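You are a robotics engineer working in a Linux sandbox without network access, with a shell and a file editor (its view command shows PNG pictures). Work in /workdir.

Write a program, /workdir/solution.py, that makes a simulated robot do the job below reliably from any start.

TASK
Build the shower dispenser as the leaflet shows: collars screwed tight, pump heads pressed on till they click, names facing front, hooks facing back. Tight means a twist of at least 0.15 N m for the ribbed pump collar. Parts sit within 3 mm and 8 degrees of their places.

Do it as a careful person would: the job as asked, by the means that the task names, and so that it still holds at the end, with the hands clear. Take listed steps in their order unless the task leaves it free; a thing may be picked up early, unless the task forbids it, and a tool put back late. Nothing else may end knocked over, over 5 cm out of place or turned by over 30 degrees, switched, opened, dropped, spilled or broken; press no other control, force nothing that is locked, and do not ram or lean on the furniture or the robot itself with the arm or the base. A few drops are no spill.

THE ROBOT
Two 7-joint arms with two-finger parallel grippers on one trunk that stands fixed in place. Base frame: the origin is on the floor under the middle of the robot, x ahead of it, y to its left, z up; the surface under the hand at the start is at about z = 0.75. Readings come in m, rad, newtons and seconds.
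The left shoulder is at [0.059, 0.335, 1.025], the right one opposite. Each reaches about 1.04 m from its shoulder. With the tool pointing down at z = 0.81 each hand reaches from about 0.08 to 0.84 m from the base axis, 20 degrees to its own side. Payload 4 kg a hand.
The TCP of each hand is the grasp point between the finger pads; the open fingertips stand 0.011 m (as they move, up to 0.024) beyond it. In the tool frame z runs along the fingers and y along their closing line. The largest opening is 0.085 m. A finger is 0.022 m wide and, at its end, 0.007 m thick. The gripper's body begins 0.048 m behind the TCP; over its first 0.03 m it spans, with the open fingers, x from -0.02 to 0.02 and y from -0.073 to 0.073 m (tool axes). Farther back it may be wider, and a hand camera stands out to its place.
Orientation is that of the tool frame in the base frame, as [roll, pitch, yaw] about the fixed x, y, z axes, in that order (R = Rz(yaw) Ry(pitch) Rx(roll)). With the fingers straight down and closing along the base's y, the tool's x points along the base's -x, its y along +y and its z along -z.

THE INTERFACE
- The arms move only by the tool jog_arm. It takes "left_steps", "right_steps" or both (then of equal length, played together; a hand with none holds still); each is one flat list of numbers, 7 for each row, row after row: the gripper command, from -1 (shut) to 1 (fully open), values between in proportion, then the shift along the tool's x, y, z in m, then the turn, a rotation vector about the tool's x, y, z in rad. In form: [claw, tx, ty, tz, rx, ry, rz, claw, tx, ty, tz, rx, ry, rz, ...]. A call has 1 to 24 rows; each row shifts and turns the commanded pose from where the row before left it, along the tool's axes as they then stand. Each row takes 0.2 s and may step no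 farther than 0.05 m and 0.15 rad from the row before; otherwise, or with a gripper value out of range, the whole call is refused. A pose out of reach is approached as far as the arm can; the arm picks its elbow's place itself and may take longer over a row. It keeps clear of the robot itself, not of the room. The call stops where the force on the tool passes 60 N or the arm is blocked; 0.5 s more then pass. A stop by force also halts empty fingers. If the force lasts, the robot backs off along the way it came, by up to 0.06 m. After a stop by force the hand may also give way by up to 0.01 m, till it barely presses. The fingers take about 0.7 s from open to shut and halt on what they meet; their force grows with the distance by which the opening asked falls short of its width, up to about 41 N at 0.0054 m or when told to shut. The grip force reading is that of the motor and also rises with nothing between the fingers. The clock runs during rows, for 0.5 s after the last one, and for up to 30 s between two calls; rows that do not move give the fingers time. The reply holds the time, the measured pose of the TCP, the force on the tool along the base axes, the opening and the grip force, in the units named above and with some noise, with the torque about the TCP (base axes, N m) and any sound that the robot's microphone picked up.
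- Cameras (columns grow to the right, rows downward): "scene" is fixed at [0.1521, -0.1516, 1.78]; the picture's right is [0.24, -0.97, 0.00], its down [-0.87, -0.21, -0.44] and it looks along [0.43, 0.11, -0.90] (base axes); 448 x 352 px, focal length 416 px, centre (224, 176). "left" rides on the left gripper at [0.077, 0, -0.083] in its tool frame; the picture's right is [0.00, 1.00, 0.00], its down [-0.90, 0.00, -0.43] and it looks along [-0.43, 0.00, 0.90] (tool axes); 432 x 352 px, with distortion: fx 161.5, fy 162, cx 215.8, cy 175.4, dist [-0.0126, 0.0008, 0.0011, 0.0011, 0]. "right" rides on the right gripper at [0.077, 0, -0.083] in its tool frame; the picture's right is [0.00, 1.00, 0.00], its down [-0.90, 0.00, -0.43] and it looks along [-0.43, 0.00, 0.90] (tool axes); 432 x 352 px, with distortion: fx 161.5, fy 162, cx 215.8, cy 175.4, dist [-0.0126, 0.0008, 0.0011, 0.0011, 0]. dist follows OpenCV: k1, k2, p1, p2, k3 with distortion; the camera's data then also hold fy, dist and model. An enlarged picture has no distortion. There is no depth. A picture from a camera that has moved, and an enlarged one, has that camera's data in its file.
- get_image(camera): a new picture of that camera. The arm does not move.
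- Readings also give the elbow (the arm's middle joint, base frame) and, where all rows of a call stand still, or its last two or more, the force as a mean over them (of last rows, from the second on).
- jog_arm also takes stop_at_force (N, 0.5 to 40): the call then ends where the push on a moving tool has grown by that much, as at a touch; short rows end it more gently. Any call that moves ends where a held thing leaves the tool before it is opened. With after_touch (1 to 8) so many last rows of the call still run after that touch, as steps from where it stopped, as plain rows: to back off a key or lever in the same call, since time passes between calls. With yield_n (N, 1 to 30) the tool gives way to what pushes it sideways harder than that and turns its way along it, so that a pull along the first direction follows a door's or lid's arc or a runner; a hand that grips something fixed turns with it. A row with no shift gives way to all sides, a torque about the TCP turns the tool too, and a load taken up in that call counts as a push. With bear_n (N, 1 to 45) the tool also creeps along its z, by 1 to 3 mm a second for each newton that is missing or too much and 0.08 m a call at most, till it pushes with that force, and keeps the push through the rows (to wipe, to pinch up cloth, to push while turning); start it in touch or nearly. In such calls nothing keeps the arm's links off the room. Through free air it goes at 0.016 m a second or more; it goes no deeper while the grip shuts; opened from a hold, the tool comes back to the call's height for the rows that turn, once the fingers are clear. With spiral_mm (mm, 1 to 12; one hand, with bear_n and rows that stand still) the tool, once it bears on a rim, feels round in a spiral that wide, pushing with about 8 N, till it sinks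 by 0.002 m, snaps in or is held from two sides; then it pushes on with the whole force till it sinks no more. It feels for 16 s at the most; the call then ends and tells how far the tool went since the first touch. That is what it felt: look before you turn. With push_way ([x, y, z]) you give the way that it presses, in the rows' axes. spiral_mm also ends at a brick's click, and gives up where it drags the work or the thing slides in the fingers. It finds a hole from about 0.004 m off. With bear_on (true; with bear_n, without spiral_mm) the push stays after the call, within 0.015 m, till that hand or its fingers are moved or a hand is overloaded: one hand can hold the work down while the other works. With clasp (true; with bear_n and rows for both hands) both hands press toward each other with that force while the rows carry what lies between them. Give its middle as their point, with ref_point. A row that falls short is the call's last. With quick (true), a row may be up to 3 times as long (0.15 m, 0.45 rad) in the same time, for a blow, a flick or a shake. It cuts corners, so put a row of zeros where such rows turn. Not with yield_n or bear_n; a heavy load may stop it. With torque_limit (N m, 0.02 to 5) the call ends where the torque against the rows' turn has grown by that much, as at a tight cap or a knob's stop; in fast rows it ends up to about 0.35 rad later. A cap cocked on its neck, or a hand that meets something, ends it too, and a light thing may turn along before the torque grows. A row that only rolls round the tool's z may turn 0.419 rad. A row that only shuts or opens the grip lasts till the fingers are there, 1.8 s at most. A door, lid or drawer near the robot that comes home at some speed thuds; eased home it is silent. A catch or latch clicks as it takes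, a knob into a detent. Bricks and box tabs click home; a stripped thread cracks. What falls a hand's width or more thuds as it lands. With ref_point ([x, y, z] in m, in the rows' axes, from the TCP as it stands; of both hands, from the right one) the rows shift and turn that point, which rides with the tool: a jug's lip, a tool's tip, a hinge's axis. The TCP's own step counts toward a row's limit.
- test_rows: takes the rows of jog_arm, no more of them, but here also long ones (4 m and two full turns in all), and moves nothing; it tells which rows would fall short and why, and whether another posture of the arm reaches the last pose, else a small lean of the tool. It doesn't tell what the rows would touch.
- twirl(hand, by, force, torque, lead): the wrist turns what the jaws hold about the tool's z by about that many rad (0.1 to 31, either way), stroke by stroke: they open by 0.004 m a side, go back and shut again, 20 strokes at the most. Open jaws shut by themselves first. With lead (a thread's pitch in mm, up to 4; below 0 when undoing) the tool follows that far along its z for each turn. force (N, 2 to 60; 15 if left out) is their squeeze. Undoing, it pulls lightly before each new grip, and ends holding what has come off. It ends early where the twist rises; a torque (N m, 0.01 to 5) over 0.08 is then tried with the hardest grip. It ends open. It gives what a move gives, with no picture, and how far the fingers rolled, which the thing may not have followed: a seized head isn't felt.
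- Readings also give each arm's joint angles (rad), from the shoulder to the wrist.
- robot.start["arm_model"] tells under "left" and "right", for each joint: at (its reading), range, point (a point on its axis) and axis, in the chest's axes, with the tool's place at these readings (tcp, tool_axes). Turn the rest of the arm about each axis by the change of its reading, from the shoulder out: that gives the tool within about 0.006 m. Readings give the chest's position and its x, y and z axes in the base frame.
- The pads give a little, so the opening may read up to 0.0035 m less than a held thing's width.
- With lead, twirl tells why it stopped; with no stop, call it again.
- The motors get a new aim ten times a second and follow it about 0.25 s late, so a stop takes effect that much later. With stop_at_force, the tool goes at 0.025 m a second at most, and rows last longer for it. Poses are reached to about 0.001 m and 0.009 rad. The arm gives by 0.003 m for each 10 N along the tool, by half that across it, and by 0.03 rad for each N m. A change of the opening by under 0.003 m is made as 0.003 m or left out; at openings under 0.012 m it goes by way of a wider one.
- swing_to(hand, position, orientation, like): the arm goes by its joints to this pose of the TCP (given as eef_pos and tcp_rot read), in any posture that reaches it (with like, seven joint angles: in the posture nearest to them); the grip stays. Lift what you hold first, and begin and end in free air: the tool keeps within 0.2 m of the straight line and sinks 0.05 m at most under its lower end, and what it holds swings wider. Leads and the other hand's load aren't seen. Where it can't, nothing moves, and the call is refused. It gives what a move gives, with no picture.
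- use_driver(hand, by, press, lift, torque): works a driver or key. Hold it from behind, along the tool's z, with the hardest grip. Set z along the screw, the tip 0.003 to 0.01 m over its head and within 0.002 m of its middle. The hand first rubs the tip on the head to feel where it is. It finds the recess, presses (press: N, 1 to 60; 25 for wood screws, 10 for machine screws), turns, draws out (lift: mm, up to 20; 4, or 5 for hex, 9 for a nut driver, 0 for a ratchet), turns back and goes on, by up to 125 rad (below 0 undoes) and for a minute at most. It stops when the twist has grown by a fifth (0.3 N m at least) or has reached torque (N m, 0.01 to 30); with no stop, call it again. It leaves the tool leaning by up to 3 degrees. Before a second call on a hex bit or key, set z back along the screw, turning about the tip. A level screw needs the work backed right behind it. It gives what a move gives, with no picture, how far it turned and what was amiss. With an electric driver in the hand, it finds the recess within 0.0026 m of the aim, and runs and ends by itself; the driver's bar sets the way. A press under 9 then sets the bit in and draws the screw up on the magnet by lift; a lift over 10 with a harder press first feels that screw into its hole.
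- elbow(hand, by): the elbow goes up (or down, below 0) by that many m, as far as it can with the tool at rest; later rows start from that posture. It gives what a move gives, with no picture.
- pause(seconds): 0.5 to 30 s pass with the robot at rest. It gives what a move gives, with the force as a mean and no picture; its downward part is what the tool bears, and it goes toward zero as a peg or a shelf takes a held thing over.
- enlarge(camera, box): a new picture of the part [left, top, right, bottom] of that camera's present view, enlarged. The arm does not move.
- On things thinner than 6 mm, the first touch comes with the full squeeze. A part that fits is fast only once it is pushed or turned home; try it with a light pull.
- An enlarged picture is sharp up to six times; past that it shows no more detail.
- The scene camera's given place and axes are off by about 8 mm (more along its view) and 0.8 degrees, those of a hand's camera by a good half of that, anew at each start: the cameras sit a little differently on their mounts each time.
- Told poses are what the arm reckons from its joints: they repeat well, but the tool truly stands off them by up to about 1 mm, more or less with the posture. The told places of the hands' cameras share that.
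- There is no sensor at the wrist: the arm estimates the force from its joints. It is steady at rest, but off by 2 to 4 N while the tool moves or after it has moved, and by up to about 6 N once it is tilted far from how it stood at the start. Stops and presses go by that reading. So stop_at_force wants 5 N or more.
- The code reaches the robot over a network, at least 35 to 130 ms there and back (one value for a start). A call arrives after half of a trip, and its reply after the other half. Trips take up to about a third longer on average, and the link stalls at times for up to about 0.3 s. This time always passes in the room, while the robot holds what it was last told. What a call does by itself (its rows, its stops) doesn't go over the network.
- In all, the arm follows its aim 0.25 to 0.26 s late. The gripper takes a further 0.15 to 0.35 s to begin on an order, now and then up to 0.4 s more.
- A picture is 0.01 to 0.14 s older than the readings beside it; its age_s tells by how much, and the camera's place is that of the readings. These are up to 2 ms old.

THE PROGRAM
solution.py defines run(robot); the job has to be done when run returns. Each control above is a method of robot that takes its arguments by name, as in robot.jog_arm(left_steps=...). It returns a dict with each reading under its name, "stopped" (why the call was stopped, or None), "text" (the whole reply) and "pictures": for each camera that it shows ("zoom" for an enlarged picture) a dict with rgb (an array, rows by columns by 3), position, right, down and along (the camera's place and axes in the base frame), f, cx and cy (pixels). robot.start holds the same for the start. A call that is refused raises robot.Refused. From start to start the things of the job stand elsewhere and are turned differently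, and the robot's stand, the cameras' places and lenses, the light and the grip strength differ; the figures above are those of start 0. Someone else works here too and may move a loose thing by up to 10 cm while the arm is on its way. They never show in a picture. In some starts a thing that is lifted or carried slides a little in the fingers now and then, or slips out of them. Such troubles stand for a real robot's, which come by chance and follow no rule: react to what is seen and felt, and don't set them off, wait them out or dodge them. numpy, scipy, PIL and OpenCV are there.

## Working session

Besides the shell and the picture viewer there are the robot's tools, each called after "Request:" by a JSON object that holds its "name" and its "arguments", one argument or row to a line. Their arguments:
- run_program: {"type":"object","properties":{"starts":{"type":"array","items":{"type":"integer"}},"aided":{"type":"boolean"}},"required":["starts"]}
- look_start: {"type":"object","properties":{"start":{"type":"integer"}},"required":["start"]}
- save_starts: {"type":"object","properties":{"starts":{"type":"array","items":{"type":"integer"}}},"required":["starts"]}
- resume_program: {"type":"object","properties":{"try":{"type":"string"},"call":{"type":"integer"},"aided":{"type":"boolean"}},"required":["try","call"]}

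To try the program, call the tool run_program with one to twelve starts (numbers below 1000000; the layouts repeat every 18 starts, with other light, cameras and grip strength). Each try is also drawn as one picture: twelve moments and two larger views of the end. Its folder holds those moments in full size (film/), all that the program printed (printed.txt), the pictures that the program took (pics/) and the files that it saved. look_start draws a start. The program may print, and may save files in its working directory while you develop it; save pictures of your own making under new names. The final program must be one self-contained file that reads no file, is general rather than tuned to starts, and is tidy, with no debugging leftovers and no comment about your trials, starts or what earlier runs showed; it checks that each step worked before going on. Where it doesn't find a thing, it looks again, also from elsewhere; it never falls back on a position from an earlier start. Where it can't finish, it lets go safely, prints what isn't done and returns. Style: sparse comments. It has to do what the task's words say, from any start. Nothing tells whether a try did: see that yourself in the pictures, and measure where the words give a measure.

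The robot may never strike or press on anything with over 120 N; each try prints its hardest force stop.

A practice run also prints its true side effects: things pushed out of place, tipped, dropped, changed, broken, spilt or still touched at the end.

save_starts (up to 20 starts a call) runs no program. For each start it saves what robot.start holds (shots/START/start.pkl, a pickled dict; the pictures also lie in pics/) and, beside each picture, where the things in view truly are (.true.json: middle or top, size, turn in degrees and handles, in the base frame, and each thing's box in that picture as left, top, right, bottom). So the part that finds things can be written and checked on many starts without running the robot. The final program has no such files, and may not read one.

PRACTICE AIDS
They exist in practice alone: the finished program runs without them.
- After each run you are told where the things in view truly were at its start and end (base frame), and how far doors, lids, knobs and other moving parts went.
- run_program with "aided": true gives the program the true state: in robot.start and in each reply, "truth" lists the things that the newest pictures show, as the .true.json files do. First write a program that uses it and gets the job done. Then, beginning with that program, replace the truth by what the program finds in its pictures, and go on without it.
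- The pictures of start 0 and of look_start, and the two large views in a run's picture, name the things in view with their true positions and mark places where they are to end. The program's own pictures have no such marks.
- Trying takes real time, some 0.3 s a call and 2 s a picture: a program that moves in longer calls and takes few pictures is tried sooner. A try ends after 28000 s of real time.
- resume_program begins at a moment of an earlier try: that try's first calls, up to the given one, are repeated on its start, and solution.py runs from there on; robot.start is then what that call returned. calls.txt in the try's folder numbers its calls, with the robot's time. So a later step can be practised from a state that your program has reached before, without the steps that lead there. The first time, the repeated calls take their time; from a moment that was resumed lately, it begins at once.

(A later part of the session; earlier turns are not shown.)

```bash
cd /workdir && sed -n 1,200p dev/mock.py | cut -c1-220
```

```text
# kinematic mock: checks control flow, row limits and clearances with vision replaced by the truth
# usage: mock.py LAYOUT[:kindword:seed] ...   (kindword: that kind is dropped once on its way)
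exec(open('/workdir/dev/plan_test.py').read())
import copy,warnings;warnings.simplefilter('ignore')
class Mock:
    class Refused(Exception): pass
    def __init__(s,n,drop=None,seed=0):
        s.w=scene(n);s.r=dict(Rob(n).start);s.r.pop('pictures',None);s.start=dict(s.r);s.calls=0;s.pics=0;s.held={};s.worst={};s.where='';s.rows=0;s.hs={}
        s.T={h:frame(s.r[h+'_eef_pos'],Rotation.from_euler('xyz',s.r[h+'_tcp_rot']).as_matrix()) for h in('left','right')};s.open={'left':.085,'right':.085};s.spin=0
        s.drop=drop;s.rng=np.random.default_rng(int(seed));s.carry=0;s.skip=s.rng.integers(2);s.homes=[(p.kind,p.pose[:3,3].copy()) for p in s.w.parts if p.rest.holder]
    def contact(s,h):
        if h in s.held:
            p,hold=s.held[h];P=s.T[h]@hold;b=apply(inverse(s.w.left.base),P[:3,3])
            if abs(b[1])<.125 and abs(b[0])<.06 and P[2,2]>.9: return b[2]<p.kind.seat[2]+(.008 if p.kind is COLLARS else 0)
            if any(k is p.kind and np.linalg.norm((P[:3,3]-a)[:2])<.004 for k,a in s.homes): return P[2,3]<.76+p.kind.stored.height
            return min(lowest(p.kind.shape,P),lowest(gripper(s.open[h]),s.T[h])+.0007)<.7605
        if s.open[h]<.005:
            tip=apply(s.T[h],[[x,0,.024] for x in ((0,) if s.T[h][2,2]<-.99 else (-.011,0,.011))])
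            return BASE.gap(apply(inverse(s.w.left.base),tip)).min()<0 or tip[:,2].min()<.76 or any(p.kind.shape.gap(apply(inverse(p.pose),tip)).min()<0 for p in s.w.parts)
    def land(s,p):
        for i in range(999):
            rest=[r for r in (*p.kind.lying[:1 if p.kind is SEALS else 4],p.kind.standing,p.kind.upturned,*p.kind.tipped) if r];rest=rest[s.rng.integers(len(rest))];A=turn(Z*s.rng.uniform(0,7))@rest.axes
            P=frame([*(p.middle[:2]+s.rng.normal(0,.02+i*.001,2)-(A@p.kind.shape.middle)[:2]),.76+rest.height],A)
            if s.w.clearance(s.w.left,p.kind.shape,P,p)>.003: break
        p.pose,p.rest=P,rest;print('  dropped',p,desc(P))
    def jog_arm(s,left_steps=None,right_steps=None,**o):
        h='left' if left_steps else 'right';rows=np.reshape(left_steps or right_steps,(-1,7));s.calls+=1;stop=None;s.r['heard']=''
        assert len(rows)<=24
        for r in rows:
            s.rows+=1
            assert np.linalg.norm(r[1:4])<=.05 and (np.linalg.norm(r[4:])<=.15 or np.linalg.norm(r[1:6])<1e-6 and abs(r[6])<=.419),r
            want=(r[0]+1)*.0425;T=s.T[h]
            if h in s.held and want>s.open[h]:
                p=s.held.pop(h)[0];s.spin=0 if s.spin>15.7 else s.spin;s.carry=0
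                if s.where.startswith('put_down') and lowest(p.kind.shape,p.pose)>.762 and BASE.gap(apply(inverse(s.w.left.base),p.pose[None,:3,3]))[0]>0 and not any(k is p.kind and np.linalg.norm((p.pose[:3,3]-a)[:2])<.
                if s.where.startswith('put_down'): print('  put down',p,desc(p.pose),'tool',desc(T))
            if h not in s.held:
                was=s.open[h];s.open[h]=want
                if want<.019 and was>want:
                    for p in s.w.parts:
                        if p.kind.shape.gap(apply(inverse(p.pose),apply(T,[[x,y,z] for z in np.arange(0,.0235,.001) for x in np.arange(-.011,.012,.002) for y in ((0,) if p.kind not in (HOOKS,HEADS) else (-.012,0,.012))])
            if o.get('bear_n')==6:
                p=min(s.w.parts,key=lambda p:np.linalg.norm(p.middle-apply(T,.024*Z)));p.pose=shifted(p.pose,T[:3,:3]@r[1:4])
                if p.kind is PLATES and abs(p.pose[2,0])<.5: A=turn(Z*heading(p.pose))@turn(Y*QUARTER);p.rest=PLATES.lying[0];p.pose=frame([*(p.middle-A@PLATE.middle)[:2],.7617],A)
                if r is rows[0] or not getattr(s,'dr',0)==s.calls: s.dr=s.calls;print('  drag',p,desc(T))
            if 'torque_limit' in o:
                s.spin+=r[6]
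                if s.spin>15.7+o['torque_limit']: stop='torque';break
            for k in range(8):
                if 'stop_at_force' in o and np.linalg.norm(r[4:])<1e-6:
                    s.T[h]=shifted(T,T[:3,:3]@r[1:4]*(k+1)/8)
                    if s.contact(h): stop='touch';s.r['heard']='snap' if o['stop_at_force']>20 else '';break
            if not stop: s.T[h]=T@frame(r[1:4],turn(r[4:]))
            pts=apply(s.T[h],gripper(s.open[h]).cloud)
            if h in s.held:
                p,hold=s.held[h];p.pose=s.T[h]@hold
                if 'stop_at_force' not in o and 'bear_n' not in o and not s.where.startswith(('lower','pick','screw')): pts=np.vstack([pts,p.cloud])
                s.carry+=s.where.startswith('travel')
                if s.where.startswith('travel'): s.hs.setdefault(p.kind.name.split()[-1],[]).append((p.cloud[:,2].min()-.76,p.middle[0]))
                if s.drop and p.kind.name.endswith(s.drop) and s.carry==getattr(s,"at",9):
                    s.carry+=1;s.skip-=1
                    if s.skip<0: s.drop=None;pts=pts[:1]+1;s.land(p);del s.held[h];s.open[h]=want;s.carry=0;stop='it has left the tool'
            H=getattr(s.w,h);key=(s.where,'REACH');s.worst[key]=min(s.worst.get(key,1),.738-np.linalg.norm(s.T[h][:3,3]-.3095*s.T[h][:3,2]-H.shoulder)+.012*s.where.startswith('trav'))
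            key=(s.where,'FOLD');s.worst[key]=min(s.worst.get(key,1),np.linalg.norm(s.T[h][:3,3]-.3095*s.T[h][:3,2]-H.shoulder)-.235+.012*s.where.startswith('trav'))
            key=(s.where,'FLOOR');s.worst[key]=min(s.worst.get(key,1),apply(s.T[h],gripper(s.open[h]).cloud)[:,2].min()-.76)
            for q,(sh,at) in zip([str(p) for p in s.w.parts]+['base','sheet'],s.w.obstacles(s.w.left)):
                if h in s.held and at is s.held[h][0].pose: continue
                g=sh.gap(apply(inverse(at),pts)).min();key=(s.where,q.split()[-1]);s.worst[key]=min(s.worst.get(key,1),g)
            if stop:break
        for h in s.T:
            s.r[h+'_eef_pos']=s.T[h][:3,3].copy();s.r[h+'_tcp_rot']=Rotation.from_matrix(s.T[h][:3,:3]).as_euler('xyz');s.r[h+'_opening']=s.open[h]
            H=s.w.left if h=='left' else s.w.right;s.r[h+'_joint angles']=[0]*6+[2.5-H.side*H.attitude(s.T[h])[1]]
        s.r['right_ft_torque']=[0,0,.13+max(0,s.spin-15.7)]
        return dict(s.r,stopped=stop,text='')
    def pause(s,seconds): return dict(s.r,stopped=None,text='')
    def enlarge(s,camera,box):
        s.pics+=1;C=s.T[camera]@Hand.CAMERA
        return dict(s.r,pictures=dict(zoom=dict(rgb=np.random.randint(90,110,(88,108,3),np.uint8),position=C[:3,3],right=C[:3,0],down=C[:3,1],along=C[:3,2],f=40,cx=54,cy=44)))
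def fit(shape,pose,*a,**k): return M.w.left.base.copy() if shape is BASE else pose
def support(*a,**k): return .8
def colour_share(*a,**k): return 1
def candidates(*a,**k): return [(1,M.w.left.base.copy())]
def held_pose(kind,hold,view): return hold,.8
def spot(kind,level,views,low,high,colour=None,others=(),*a,**k):
    return [copy.copy(p) for p in M.w.parts if p.kind is kind and p.colour==colour and (p.middle[:2]>low).all() and (p.middle[:2]<high).all() and not any(sh is kind.shape and np.linalg.norm((at-p.pose)[:3,3])<.012 for sh
lettering=lambda *a:(-1,.025)
Job.read_leaflet=lambda s,h:('orange','green','blue')
J=[0];_ji=Job.__init__
def ji(s,r): _ji(s,r);J[0]=s
Job.__init__=ji
def tag(n):
    f=getattr(Job,n)
    def w(s,*a,**k):
        old=M.where;p=next((x for x in a if isinstance(x,Part)),a[0].part);M.where=n+' '+(p.kind.name.split()[-1] if p else '')
        try:return f(s,*a,**k)
        finally:M.where=old
    setattr(Job,n,w)
for n in('travel','pick','put','lower_in','screw','press','put_down','calibrate','drag'):tag(n)
for a in sys.argv[1:]:
    a=a.split(':');M=Mock(int(a[0]),*a[1:]);t=time.time();run(M)
    print('  heights',{k:(len(v),int(1000*np.median(np.array(v)[:,0])),int(1000*np.min(np.array(v)[:,1]))) for k,v in M.hs.items()})
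    print(a,'calls',M.calls,'rows',M.rows,'pics',M.pics,'%.0fs'%(time.time()-t),{' / '.join(k):round(v*1000) for k,v in M.worst.items() if v<(.012 if k[0].startswith('trav') else .002) and not(k[0].startswith(('press','c
```

```bash
cd /workdir && grep -n "met something" runs/025_start135/log.txt | head -5 | cut -c1-200; n=$(grep -n "met something" runs/025_start135/log.txt | head -1 | cut -d: -f1); sed -n "$((n-18)),$((n+4))p" runs/025_start135/log.txt | cut -c1-330; sed -n 1,30p runs/025_start135/log.txt | cut -c1-200
```

```text
409:883/304    !! pick the right arm met something w40.1 [667.3 -203.1 841.4|175.3 -46.2 93.8]
410:883/304   !! make_ready the right arm met something w40.1 [667.3 -203.1 841.4|175.3 -46.2 93.8]
420:903/309    !! pick the right arm met something w40.1 [667.2 -203.2 842.2|174.8 -46.1 93.8]
421:903/309   !! make_ready the right arm met something w40.1 [667.2 -203.2 842.2|174.8 -46.1 93.8]
431:923/314    !! pick the right arm met something w40.5 [666.4 -202.0 841.5|175.2 -46.0 93.7]
858/297   *put_down r None t=1830
858/297    free_place None -> ([670.0 -61.0 779.3|-90.0 0.0 180.0] R)
860/298    LIH hook q0.76 [94.3 13.1 19.2|89.8 0.7 -90.3] w27.9
860/298       true-est hanging hook [-1.   1.   0.3] yaw 157.0 tilt 90
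864/298   *pick r hook[670.5 -61.3 779.3|-90.0 0.0 180.0]q0.76 40 t=1843
866/299     !! look_closely the hook isn't where it was w36.9 [658.7 -115.2 898.2|-179.8 -0.2 -180.0]
866/299    !! pick the hook isn't where it was w36.9 [658.7 -115.2 898.2|-179.8 -0.2 -180.0]
866/299   !! make_ready the hook isn't where it was w36.9 [658.7 -115.2 898.2|-179.8 -0.2 -180.0]
867/299  *search r hook None [ 658.7 -115.2  898.2] 0.2200 t=1849
867/299   *survey r [ 518.7 -255.2] [798.7  24.8] 0.2200 hook t=1849
876/303    spot 77.3s (hook[669.1 -59.6 767.9|-90.1 0.1 -179.8]q0.63 hook[666.4 -256.1 771.7|-1.7 2.0 1.0]q0.49 hook[733.4 -90.6 765.1|89.3 -89.9 0.9]q0.47 hook[720.6 -131.3 768.7|-90.0 -0.0 0.6]q0.46 hook[715.3 53.4 768.6|90.0 -0.1 0.3]q0.44)
876/303  TRUE [('hanging hook', array([ 680., -255.,  814.]), -90.0, 4), ('hanging hook', array([ 657., -114.,  767.]), -90.0, 90)]
876/303  LOOSE [('hook[669.1 -59.6 767.9|-90.1 0.1 -179.8]q0.63', array([ 657.3, -113.6,  767.9]))]
876/303  *make_ready r hook[669.1 -59.6 767.9|-90.1 0.1 -179.8]q0.63 t=1861
876/303   *pick r hook[669.1 -59.6 767.9|-90.1 0.1 -179.8]q0.63 40 t=1861
878/304    look_closely hook[669.4 -59.8 767.4|-90.0 0.2 -179.8]q0.69 -> None
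878/304       true-est hanging hook [-0.7 -0.2 -0.3] yaw -90.0 tilt 90
883/304    > jog_arm  [ 667.3 -203.1  841.4] w40.1 F [-0.4, 0.2, 1.2] ['stopped in row 2 (right hand): the force on the tool passed its limit at 79 N (the readings are from after the stop); the commanded pose is now the measured one']
883/304    !! pick the right arm met something w40.1 [667.3 -203.1 841.4|175.3 -46.2 93.8]
883/304   !! make_ready the right arm met something w40.1 [667.3 -203.1 841.4|175.3 -46.2 93.8]
884/304  *search r hook None [ 667.3 -203.1  841.4] 0.2350 t=1906
884/304   *survey r [ 527.3 -343.1] [807.3 -63.1] 0.2350 hook t=1906
896/308  TRUE [('hanging hook', array([ 680., -258.,  814.]), -90.0, 6), ('hanging hook', array([ 657., -114.,  767.]), -90.0, 90)]
16/6  > jog_arm 5 [ 529.9 -136.2  818. ] w0.0 F [0.5, 0.9, -0.4] ['touch']
18/7 calibrate -> None
18/7 mount [-0.8  7.5 -0.2  1.3  6.7  1.2] base [541.8 -25.8 794.2|-0.0 0.0 0.1]
20/8 read_leaflet -> (orange green blue)
20/8 *survey r [ 351.8 -595.8] [ 811.8 -135.8] t=35
39/17  spot 5.7s (pump[439.6 -214.6 762.6|0.1 0.3 0.0]q0.75 pump[439.8 -294.7 763.0|-0.2 0.1 -0.0]q0.68 pump[440.2 -374.4 762.7|0.1 0.1 0.0]q0.66 pump[579.4 -308.3 762.2|0.2 -0.2 -0.0]q0.23 pump[599.6
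39/17  spot 11.9s (hook[664.7 -334.4 762.0|0.2 3.1 1.2]q0.63 hook[665.0 -254.5 761.7|-0.2 2.9 -1.3]q0.62 hook[741.7 -220.1 761.0|-1.5 3.3 -2.4]q0.58 hook[360.6 -582.2 761.5|5.6 3.1 90.1]q0.52 hook[721
39/17  spot 5.5s (collar[590.3 -294.4 760.2|-0.0 0.0 -0.0]q0.67 collar[590.1 -214.4 760.4|0.0 0.0 0.0]q0.64 collar[590.5 -374.6 760.7|-0.0 0.0 -0.0]q0.63 collar[516.7 -216.6 760.6|-0.0 0.0 -0.0]q0.27 
39/17  spot 20.2s (pump head[520.0 -214.6 761.4|-0.0 0.1 -0.2]q0.63 pump head[520.2 -294.5 761.0|-0.0 0.0 -0.7]q0.60 pump head[520.3 -374.5 761.5|-0.0 0.2 -0.3]q0.60 pump head[725.0 -213.7 760.2|-0.0 
54/22  > jog_arm 5 [531.9  85.4 830.1] w0.0 F [1.6, -0.1, -0.9] ['touch']
56/23 calibrate -> None
56/23 mount [  0.4   9.5 -16.9  11.6  -8.4  -2.6] base [543.0 -25.0 806.3|-0.0 -0.0 0.0]
56/23 *survey l [353.  85.] [813. 545.] t=121
75/32  spot 8.3s (orange bottle[587.7 390.7 773.2|-0.1 0.2 70.1]q0.68 orange bottle[741.7 105.4 762.3|-0.6 -0.1 79.0]q0.04)
75/32  spot 8.8s (green bottle[670.1 157.6 773.4|-0.2 0.2 83.8]q0.60 green bottle[713.9 188.5 786.4|169.7 87.4 87.3]q0.07 green bottle[738.2 83.9 771.6|-0.1 -1.8 -0.0]q0.04)
75/32  spot 10.4s (blue bottle[699.0 259.8 773.5|-0.2 -0.2 36.4]q0.64 blue bottle[749.6 188.4 786.5|-159.6 87.1 -35.0]q0.11 blue bottle[441.1 203.5 793.4|-0.4 88.3 78.5]q0.01)
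75/32  spot 2.8s (orange name plate[455.9 154.5 774.3|-0.5 -0.1 0.2]q0.56 orange name plate[740.3 109.2 774.2|-0.2 0.0 1.6]q0.06 orange name plate[447.5 181.5 774.1|-0.1 -0.5 90.2]q0.06 orange name pl
75/32  spot 3.1s (green name plate[455.8 315.2 774.3|0.1 -0.1 0.2]q0.55 green name plate[735.6 88.5 774.3|0.1 -0.1 171.2]q0.03 green name plate[707.0 148.8 774.4|-0.5 -0.3 -0.0]q0.00 green name plate[
75/32  spot 3.6s (blue name plate[456.0 234.8 774.1|-0.4 -0.2 -0.0]q0.61 blue name plate[726.2 254.7 774.3|-0.1 -0.6 131.8]q0.00 blue name plate[696.1 270.6 774.3|-0.0 -0.0 132.0]q0.00 blue name plate
75/32  spot 5.0s (neck seal[535.6 315.0 782.1|-0.0 0.0 -0.0]q0.73 neck seal[535.7 235.0 782.0|-0.0 0.0 -0.0]q0.72 neck seal[535.9 155.0 782.0|0.0 0.0 0.0]q0.71 neck seal[450.6 169.5 782.4|-0.0 -0.0 0.
75/32 *mount_part l name plate -1 t=146
75/32  *make_ready l blue name plate[456.0 234.8 774.1|-0.4 -0.2 -0.0]q0.61 t=146
75/32  *pick l blue name plate[456.0 234.8 774.1|-0.4 -0.2 -0.0]q0.61 t=146
78/33   look_closely blue name plate[455.9 234.8 774.7|-0.2 -0.5 -0.0]q0.85 -> None
78/33      true-est blue name plate [ -0.8   0.1 -12.8] yaw -90.0 tilt 0
84/34   LIH blue name plate q0.84 [0.0 -0.3 43.1|180.0 -0.1 -180.0] w40.1
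84/34      true-est blue name plate [ -1.2  -0.3 -12.6] yaw -90.0 tilt 0
84/34  *put l -1 t=189
87/35    base True q0.93 [543.3 -25.2 806.3|-0.0 0.0 0.0]
88/36    LIH blue name plate q0.83 [-0.3 -0.4 43.0|-180.0 -0.1 -179.9] w40.1
```

```bash
cd /workdir && for s in 127 128 130 131 132 133 135 136 137 139 140 142; do echo "== $s"; cat runs/025_start$s/printed.txt | cut -c1-150 | head -60; done
```

```text
== 127
DROP neck seal [642.0 -92.5 801.1|0.1 -0.0 0.1]
Looking again, as the neck seal has slipped out.
  fitted after 66 calls 175 s 2 left of 2
DROP neck seal [642.2 164.7 787.2|0.1 -0.1 0.1]
Looking again, as the neck seal has slipped out.
  fitted after 50 calls 136 s 1 left of 1
DROP pump [533.8 20.7 874.9|0.1 -0.2 0.0]
Looking again, as the pump has slipped out.
  fitted after 69 calls 837 s 1 left of 2
DROP pump [473.8 -257.3 850.7|-0.3 0.1 -0.0]
Looking again, as the pump has slipped out.
Looking again, as the pump can't be got at.
Looking again, as the pump can't be got at.
  FAILED pump 0 practice cap
Looking again, as the pump can't be got at.
Looking again, as the pump can't be got at.
Looking again, as no pump is found.
  FAILED pump -1 practice cap
Looking again, as the pump head doesn't go in.
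Looking again, as the pump head can't be got at.
  FAILED pump head 1 practice cap
Stopped, as practice time is up. Not done: the middle pump head, the right pump head, the left hook, the right hook
real 6469 cpu 1540
== 128
DROP neck seal [640.9 17.9 788.3|0.3 -0.0 -0.3]
Looking again, as the neck seal has slipped out.
  fitted after 45 calls 124 s 0 left of 0
DROP pump [500.8 -261.4 850.2|-0.1 0.4 9.2]
Looking again, as the pump has slipped out.
Looking again, as the pump can't be got at.
Looking again, as the pump can't be got at.
Looking again, as the pump can't be got at.
Looking again, as the pump can't be got at.
  FAILED pump -1 practice cap
DROP collar [622.7 -218.9 835.5|-0.1 -0.2 0.0]
Looking again, as the collar has slipped out.
  fitted after 72 calls 390 s 2 left of 2
DROP collar [581.2 -296.5 778.1|-0.2 -0.1 0.0]
Looking again, as the collar has slipped out.
  fitted after 69 calls 358 s 1 left of 1
Looking again, as the pump head isn't gripped.
Looking again, as the pump head isn't gripped.
Looking again, as the pump head isn't gripped.
  FAILED pump head 1 practice cap
DROP pump head [564.3 -89.9 907.0|0.2 -0.2 -0.7]
Looking again, as the pump head has slipped out.
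  fitted after 39 calls 466 s 1 left of 1
DROP hook [559.6 -187.2 821.7|0.2 -0.2 -0.3]
Looking again, as the hook isn't in its seat.
  fitted after 191 calls 564 s 0 left of 0
real 5717 cpu 952
== 130
DROP green name plate [501.2 170.8 811.8|0.2 -0.3 0.0]
Looking again, as the green name plate has slipped out.
  fitted after 41 calls 96 s 0 left of 0
DROP green bottle [625.9 27.7 828.9|0.0 0.1 -0.2]
Looking again, as the green bottle has slipped out.
  fitted after 39 calls 75 s 0 left of 0
DROP neck seal [623.1 131.5 794.5|0.1 0.4 0.1]
Looking again, as the neck seal has slipped out.
  fitted after 43 calls 102 s 2 left of 2
DROP neck seal [622.9 285.6 788.5|-0.2 0.3 -0.1]
Looking again, as the neck seal has slipped out.
  fitted after 45 calls 119 s 1 left of 1
DROP pump [524.1 -20.7 875.7|0.0 0.3 0.3]
Looking again, as the pump has slipped out.
  fitted after 71 calls 779 s 0 left of 1
Looking again, as no pump is found.
Looking again, as no pump is found.
Looking again, as no pump is found.
  FAILED pump -1 practice cap
DROP pump head [563.3 -152.9 824.7|-0.1 0.8 0.3]
Looking again, as the pump head has slipped out.
  fitted after 40 calls 222 s 2 left of 2
DROP pump head [563.3 -35.0 907.2|0.2 0.0 0.1]
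Looking again, as the pump head has slipped out.
Looking again, as the pump head isn't where it was.
  fitted after 106 calls 494 s 1 left of 1
DROP hook [562.6 -86.5 875.7|-0.3 -0.2 1.0]
Looking again, as the hook isn't in its seat.
Looking again, as the hook isn't where it was.
Looking again, as the hook can't be got at.
Looking again, as the hook can't be got at.
Looking again, as no hook is found.
  FAILED hook -1 practice cap
real 6850 cpu 2055
== 131
DROP green bottle [563.9 24.9 848.7|-0.1 0.1 89.8]
Looking again, as the green bottle has slipped out.
  fitted after 37 calls 88 s 0 left of 0
DROP neck seal [544.3 92.8 873.2|0.2 0.0 0.0]
Looking again, as the neck seal isn't in its seat.
Looking again, as the neck seal can't be got at.
Looking again, as the neck seal isn't where it was.
Looking again, as the neck seal can't be got at.
Looking again, as the neck seal can't be got at.
  FAILED neck seal 1 practice cap
DROP collar [573.1 -207.6 798.3|-0.1 -0.1 0.0]
Looking again, as the collar has slipped out.
  fitted after 76 calls 433 s 0 left of 0
DROP hook [562.8 138.9 821.4|-0.0 0.0 0.2]
Looking again, as the hook isn't in its seat.
Looking again, as the hook isn't where it was.
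Looking again, as the right arm can't reach its place.
Looking again, as the hook can't be got at.
  FAILED hook 1 practice cap
DROP hook [633.0 -86.2 800.0|-0.0 -0.1 0.0]
Looking again, as the hook has slipped out.
  fitted after 79 calls 447 s 0 left of 0
real 5428 cpu 1140
== 132
DROP orange name plate [470.9 10.4 802.1|0.3 0.1 -0.2]
Looking again, as the orange name plate has slipped out.
  fitted after 67 calls 212 s 0 left of 0
Looking again, as the orange bottle isn't gripped.
DROP collar [623.3 -174.4 834.5|-0.3 -0.0 -0.1]
Looking again, as the collar has slipped out.
  fitted after 82 calls 471 s 2 left of 2
DROP collar [570.2 -283.8 876.6|-0.0 -0.3 -0.1]
Looking again, as the collar has slipped out.
  fitted after 71 calls 412 s 1 left of 1
DROP pump head [610.1 -241.6 800.1|-0.2 0.2 -2.5]
Looking again, as the pump head has slipped out.
  fitted after 39 calls 351 s 2 left of 2
real 3339 cpu 290
== 133
DROP blue name plate [502.5 118.3 810.8|0.2 -0.5 0.1]
Looking again, as the blue name plate has slipped out.
  fitted after 56 calls 149 s 0 left of 0
DROP green bottle [589.9 -25.3 849.3|-0.1 0.1 -0.1]
Looking again, as the green bottle has slipped out.
  fitted after 38 calls 83 s 0 left of 0
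DROP pump [473.5 -129.3 851.4|-0.1 0.5 -0.0]
Looking again, as the pump has slipped out.
  fitted after 70 calls 801 s 1 left of 2
Looking again, as no pump is found.
Looking again, as no pump is found.
Looking again, as no pump is found.
  FAILED pump -1 practice cap
DROP pump head [560.7 -204.4 829.0|-0.0 0.4 -0.3]
Looking again, as the pump head has slipped out.
  fitted after 40 calls 293 s 2 left of 2
DROP pump head [562.0 -84.4 902.9|-0.1 0.5 -0.8]
Looking again, as the pump head has slipped out.
  fitted after 99 calls 404 s 1 left of 1
DROP hook [623.2 -232.5 800.1|-0.6 3.7 0.1]
Looking again, as the hook has slipped out.
Looking again, as the hook can't be got at.
Looking again, as the hook isn't where it was.
Looking again, as the hook can't be got at.
Looking again, as the hook can't be got at.
  FAILED hook 1 practice cap
Stopped, as practice time is up. Not done: the right hook
real 6337 cpu 1617
== 135
Looking again, as the orange name plate isn't gripped.
Looking again, as no name plate is found.
solution.py:1685: UserWarning: Gimbal lock detected. Setting third angle to zero since it is not possible to uniquely determine all angles.
  if isinstance(x, (list, tuple)): return '(' + ' '.join(_f(v) for v in x[:5]) + ')'
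Looking again, as no name plate is found.
Looking again, as the orange name plate isn't where it was.
Looking again, as the orange name plate can't be got at.
  FAILED name plate 1 practice cap
DROP orange bottle [643.8 391.2 788.9|-0.1 -0.4 71.1]
Looking again, as the orange bottle has slipped out.
  fitted after 42 calls 101 s 0 left of 0
Looking again, as the neck seal isn't gripped.
Looking again, as the neck seal isn't gripped.
Looking again, as the neck seal isn't gripped.
Looking again, as the neck seal isn't gripped.
Looking again, as the neck seal isn't gripped.
  FAILED neck seal -1 practice cap
Looking again, as the neck seal isn't gripped.
Looking again, as the neck seal isn't gripped.
Looking again, as the neck seal isn't where it was.
Looking again, as the neck seal isn't gripped.
Looking again, as the neck seal isn't gripped.
  FAILED neck seal 0 practice cap
Looking again, as the neck seal isn't gripped.
Looking again, as the neck seal isn't gripped.
Looking again, as the neck seal isn't where it was.
Looking again, as the neck seal isn't gripped.
  FAILED neck seal 1 practice cap
DROP hook [648.2 -60.1 810.0|-0.1 1.9 -0.1]
Looking again, as the hook has slipped out.
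Looking again, as the hook isn't where it was.
Looking again, as the hook isn't where it was.
Looking again, as the hook can't be got at.
  FAILED hook 1 practice cap
Looking again, as the hook isn't in its seat.
Looking again, as the hook isn't where it was.
Looking again, as the right arm met something.
Looking again, as the right arm met something.
Looking again, as the right arm met something.
  FAILED hook -1 practice cap
real 5010 cpu 1077
== 136
DROP blue bottle [664.8 99.3 841.8|0.6 -0.1 -15.3]
Looking again, as the blue bottle has slipped out.
  fitted after 41 calls 83 s 0 left of 0
DROP neck seal [624.7 105.5 800.6|0.1 0.3 0.1]
Looking again, as the neck seal has slipped out.
  fitted after 46 calls 133 s 2 left of 2
DROP neck seal [623.5 116.9 788.6|0.3 0.0 0.1]
Looking again, as the neck seal has slipped out.
  fitted after 48 calls 116 s 0 left of 0
DROP pump [541.9 -24.4 884.5|-0.0 0.2 -0.2]
  FAILED pump 0 a pump is stuck above its seat
DROP pump head [563.8 -67.7 907.5|-0.1 -0.0 -0.2]
Looking again, as the pump head has slipped out.
Looking again, as the pump head has slipped out.
  fitted after 132 calls 991 s 2 left of 2
DROP hook [593.7 -136.1 896.0|0.3 -0.1 0.4]
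Looking again, as the hook has slipped out.
Looking again, as the hook isn't where it was.
  fitted after 145 calls 1097 s 0 left of 0
real 4324 cpu 543
== 137
DROP neck seal [616.4 -6.8 864.9|0.1 0.1 0.0]
Looking again, as the neck seal has slipped out.
  fitted after 56 calls 159 s 0 left of 0
DROP collar [541.9 -75.6 918.3|0.0 -0.1 -0.1]
Looking again, as the collar isn't where it was.
Looking again, as the collar isn't where it was.
Looking again, as the collar doesn't go in.
Looking again, as the collar doesn't go in.
  FAILED collar 0 practice cap
DROP hook [647.2 -212.8 800.6|-0.2 0.7 -0.2]
Looking again, as the hook has slipped out.
solution.py:1685: UserWarning: Gimbal lock detected. Setting third angle to zero since it is not possible to uniquely determine all angles.
  if isinstance(x, (list, tuple)): return '(' + ' '.join(_f(v) for v in x[:5]) + ')'
solution.py:1721: UserWarning: Gimbal lock detected. Setting third angle to zero since it is not possible to uniquely determine all angles.
  if before: _say('*' + name, *map(_f, a), 't=%.0f' % self.link.readings.get('clock', 0))
Looking again, as the hook can't be got at.
Looking again, as the hook can't be got at.
  FAILED hook -1 practice cap
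real 4853 cpu 445
== 139
== 140
DROP green name plate [500.7 218.2 843.4|-0.3 -0.2 -0.2]
Looking again, as the green name plate has slipped out.
  fitted after 38 calls 86 s 0 left of 0
DROP collar [600.5 -182.7 791.3|-0.1 -0.3 0.0]
Looking again, as the collar has slipped out.
  fitted after 70 calls 416 s 1 left of 1
DROP collar [603.1 -112.5 840.0|-0.1 -0.1 0.2]
Looking again, as the collar has slipped out.
  fitted after 71 calls 395 s 0 left of 0
DROP pump head [563.2 80.3 907.5|-0.2 0.3 0.5]
Looking again, as the pump head has slipped out.
Looking again, as the pump head isn't where it was.
  FAILED pump head 1 practice cap
DROP pump head [563.3 -276.3 778.4|-0.2 -0.2 0.3]
Looking again, as the pump head has slipped out.
  fitted after 40 calls 281 s 0 left of 0
DROP hook [564.1 -84.6 917.3|-0.2 0.0 2.1]
Looking again, as the hook isn't in its seat.
  fitted after 130 calls 602 s 0 left of 0
real 5217 cpu 738
== 142
DROP neck seal [604.0 -7.1 860.9|-0.2 0.3 0.1]
Looking again, as the neck seal has slipped out.
  fitted after 48 calls 135 s 0 left of 0
DROP pump [464.4 -199.6 850.2|-0.2 0.7 0.0]
Looking again, as the pump has slipped out.
Looking again, as the pump can't be got at.
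Looking again, as the pump can't be got at.
Looking again, as the pump can't be got at.
Looking again, as the pump can't be got at.
  FAILED pump 1 practice cap
DROP pump [490.8 -209.7 850.7|-0.1 0.6 -0.2]
Looking again, as the pump has slipped out.
Looking again, as the pump can't be got at.
Looking again, as the pump can't be got at.
  fitted after 171 calls 1950 s 1 left of 1
DROP pump [515.9 -213.4 849.9|-0.2 0.5 11.3]
Looking again, as the pump has slipped out.
Looking again, as the pump can't be got at.
Looking again, as the pump can't be got at.
Looking again, as the pump can't be got at.
Looking again, as the pump can't be got at.
  FAILED pump -1 practice cap
DROP collar [558.2 -174.2 875.0|-0.3 -0.1 -0.1]
Looking again, as the collar has slipped out.
Looking again, as the right arm can't reach its place.
Looking again, as the right arm can't reach its place.
Looking again, as the right arm can't reach its place.
Looking again, as the right arm can't reach its place.
  FAILED collar 0 practice cap
Looking again, as the right arm can't reach its place.
Looking again, as the right arm can't reach its place.
Looking again, as the right arm can't reach its place.
Looking again, as the right arm can't reach its place.
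Looking again, as the right arm can't reach its place.
  FAILED hook 1 practice cap
Looking again, as the right arm can't reach its place.
Looking again, as the right arm can't reach its place.
Looking again, as the right arm can't reach its place.
Looking again, as the right arm can't reach its place.
Looking again, as the right arm can't reach its place.
  FAILED hook -1 practice cap
Stopped, as the right arm can't reach its place. Not done: clearing the hands
The right hand isn't clear, as the right arm can't reach its place.
real 4871 cpu 870cat: runs/025_start139/printed.txt: No such file or directory
```

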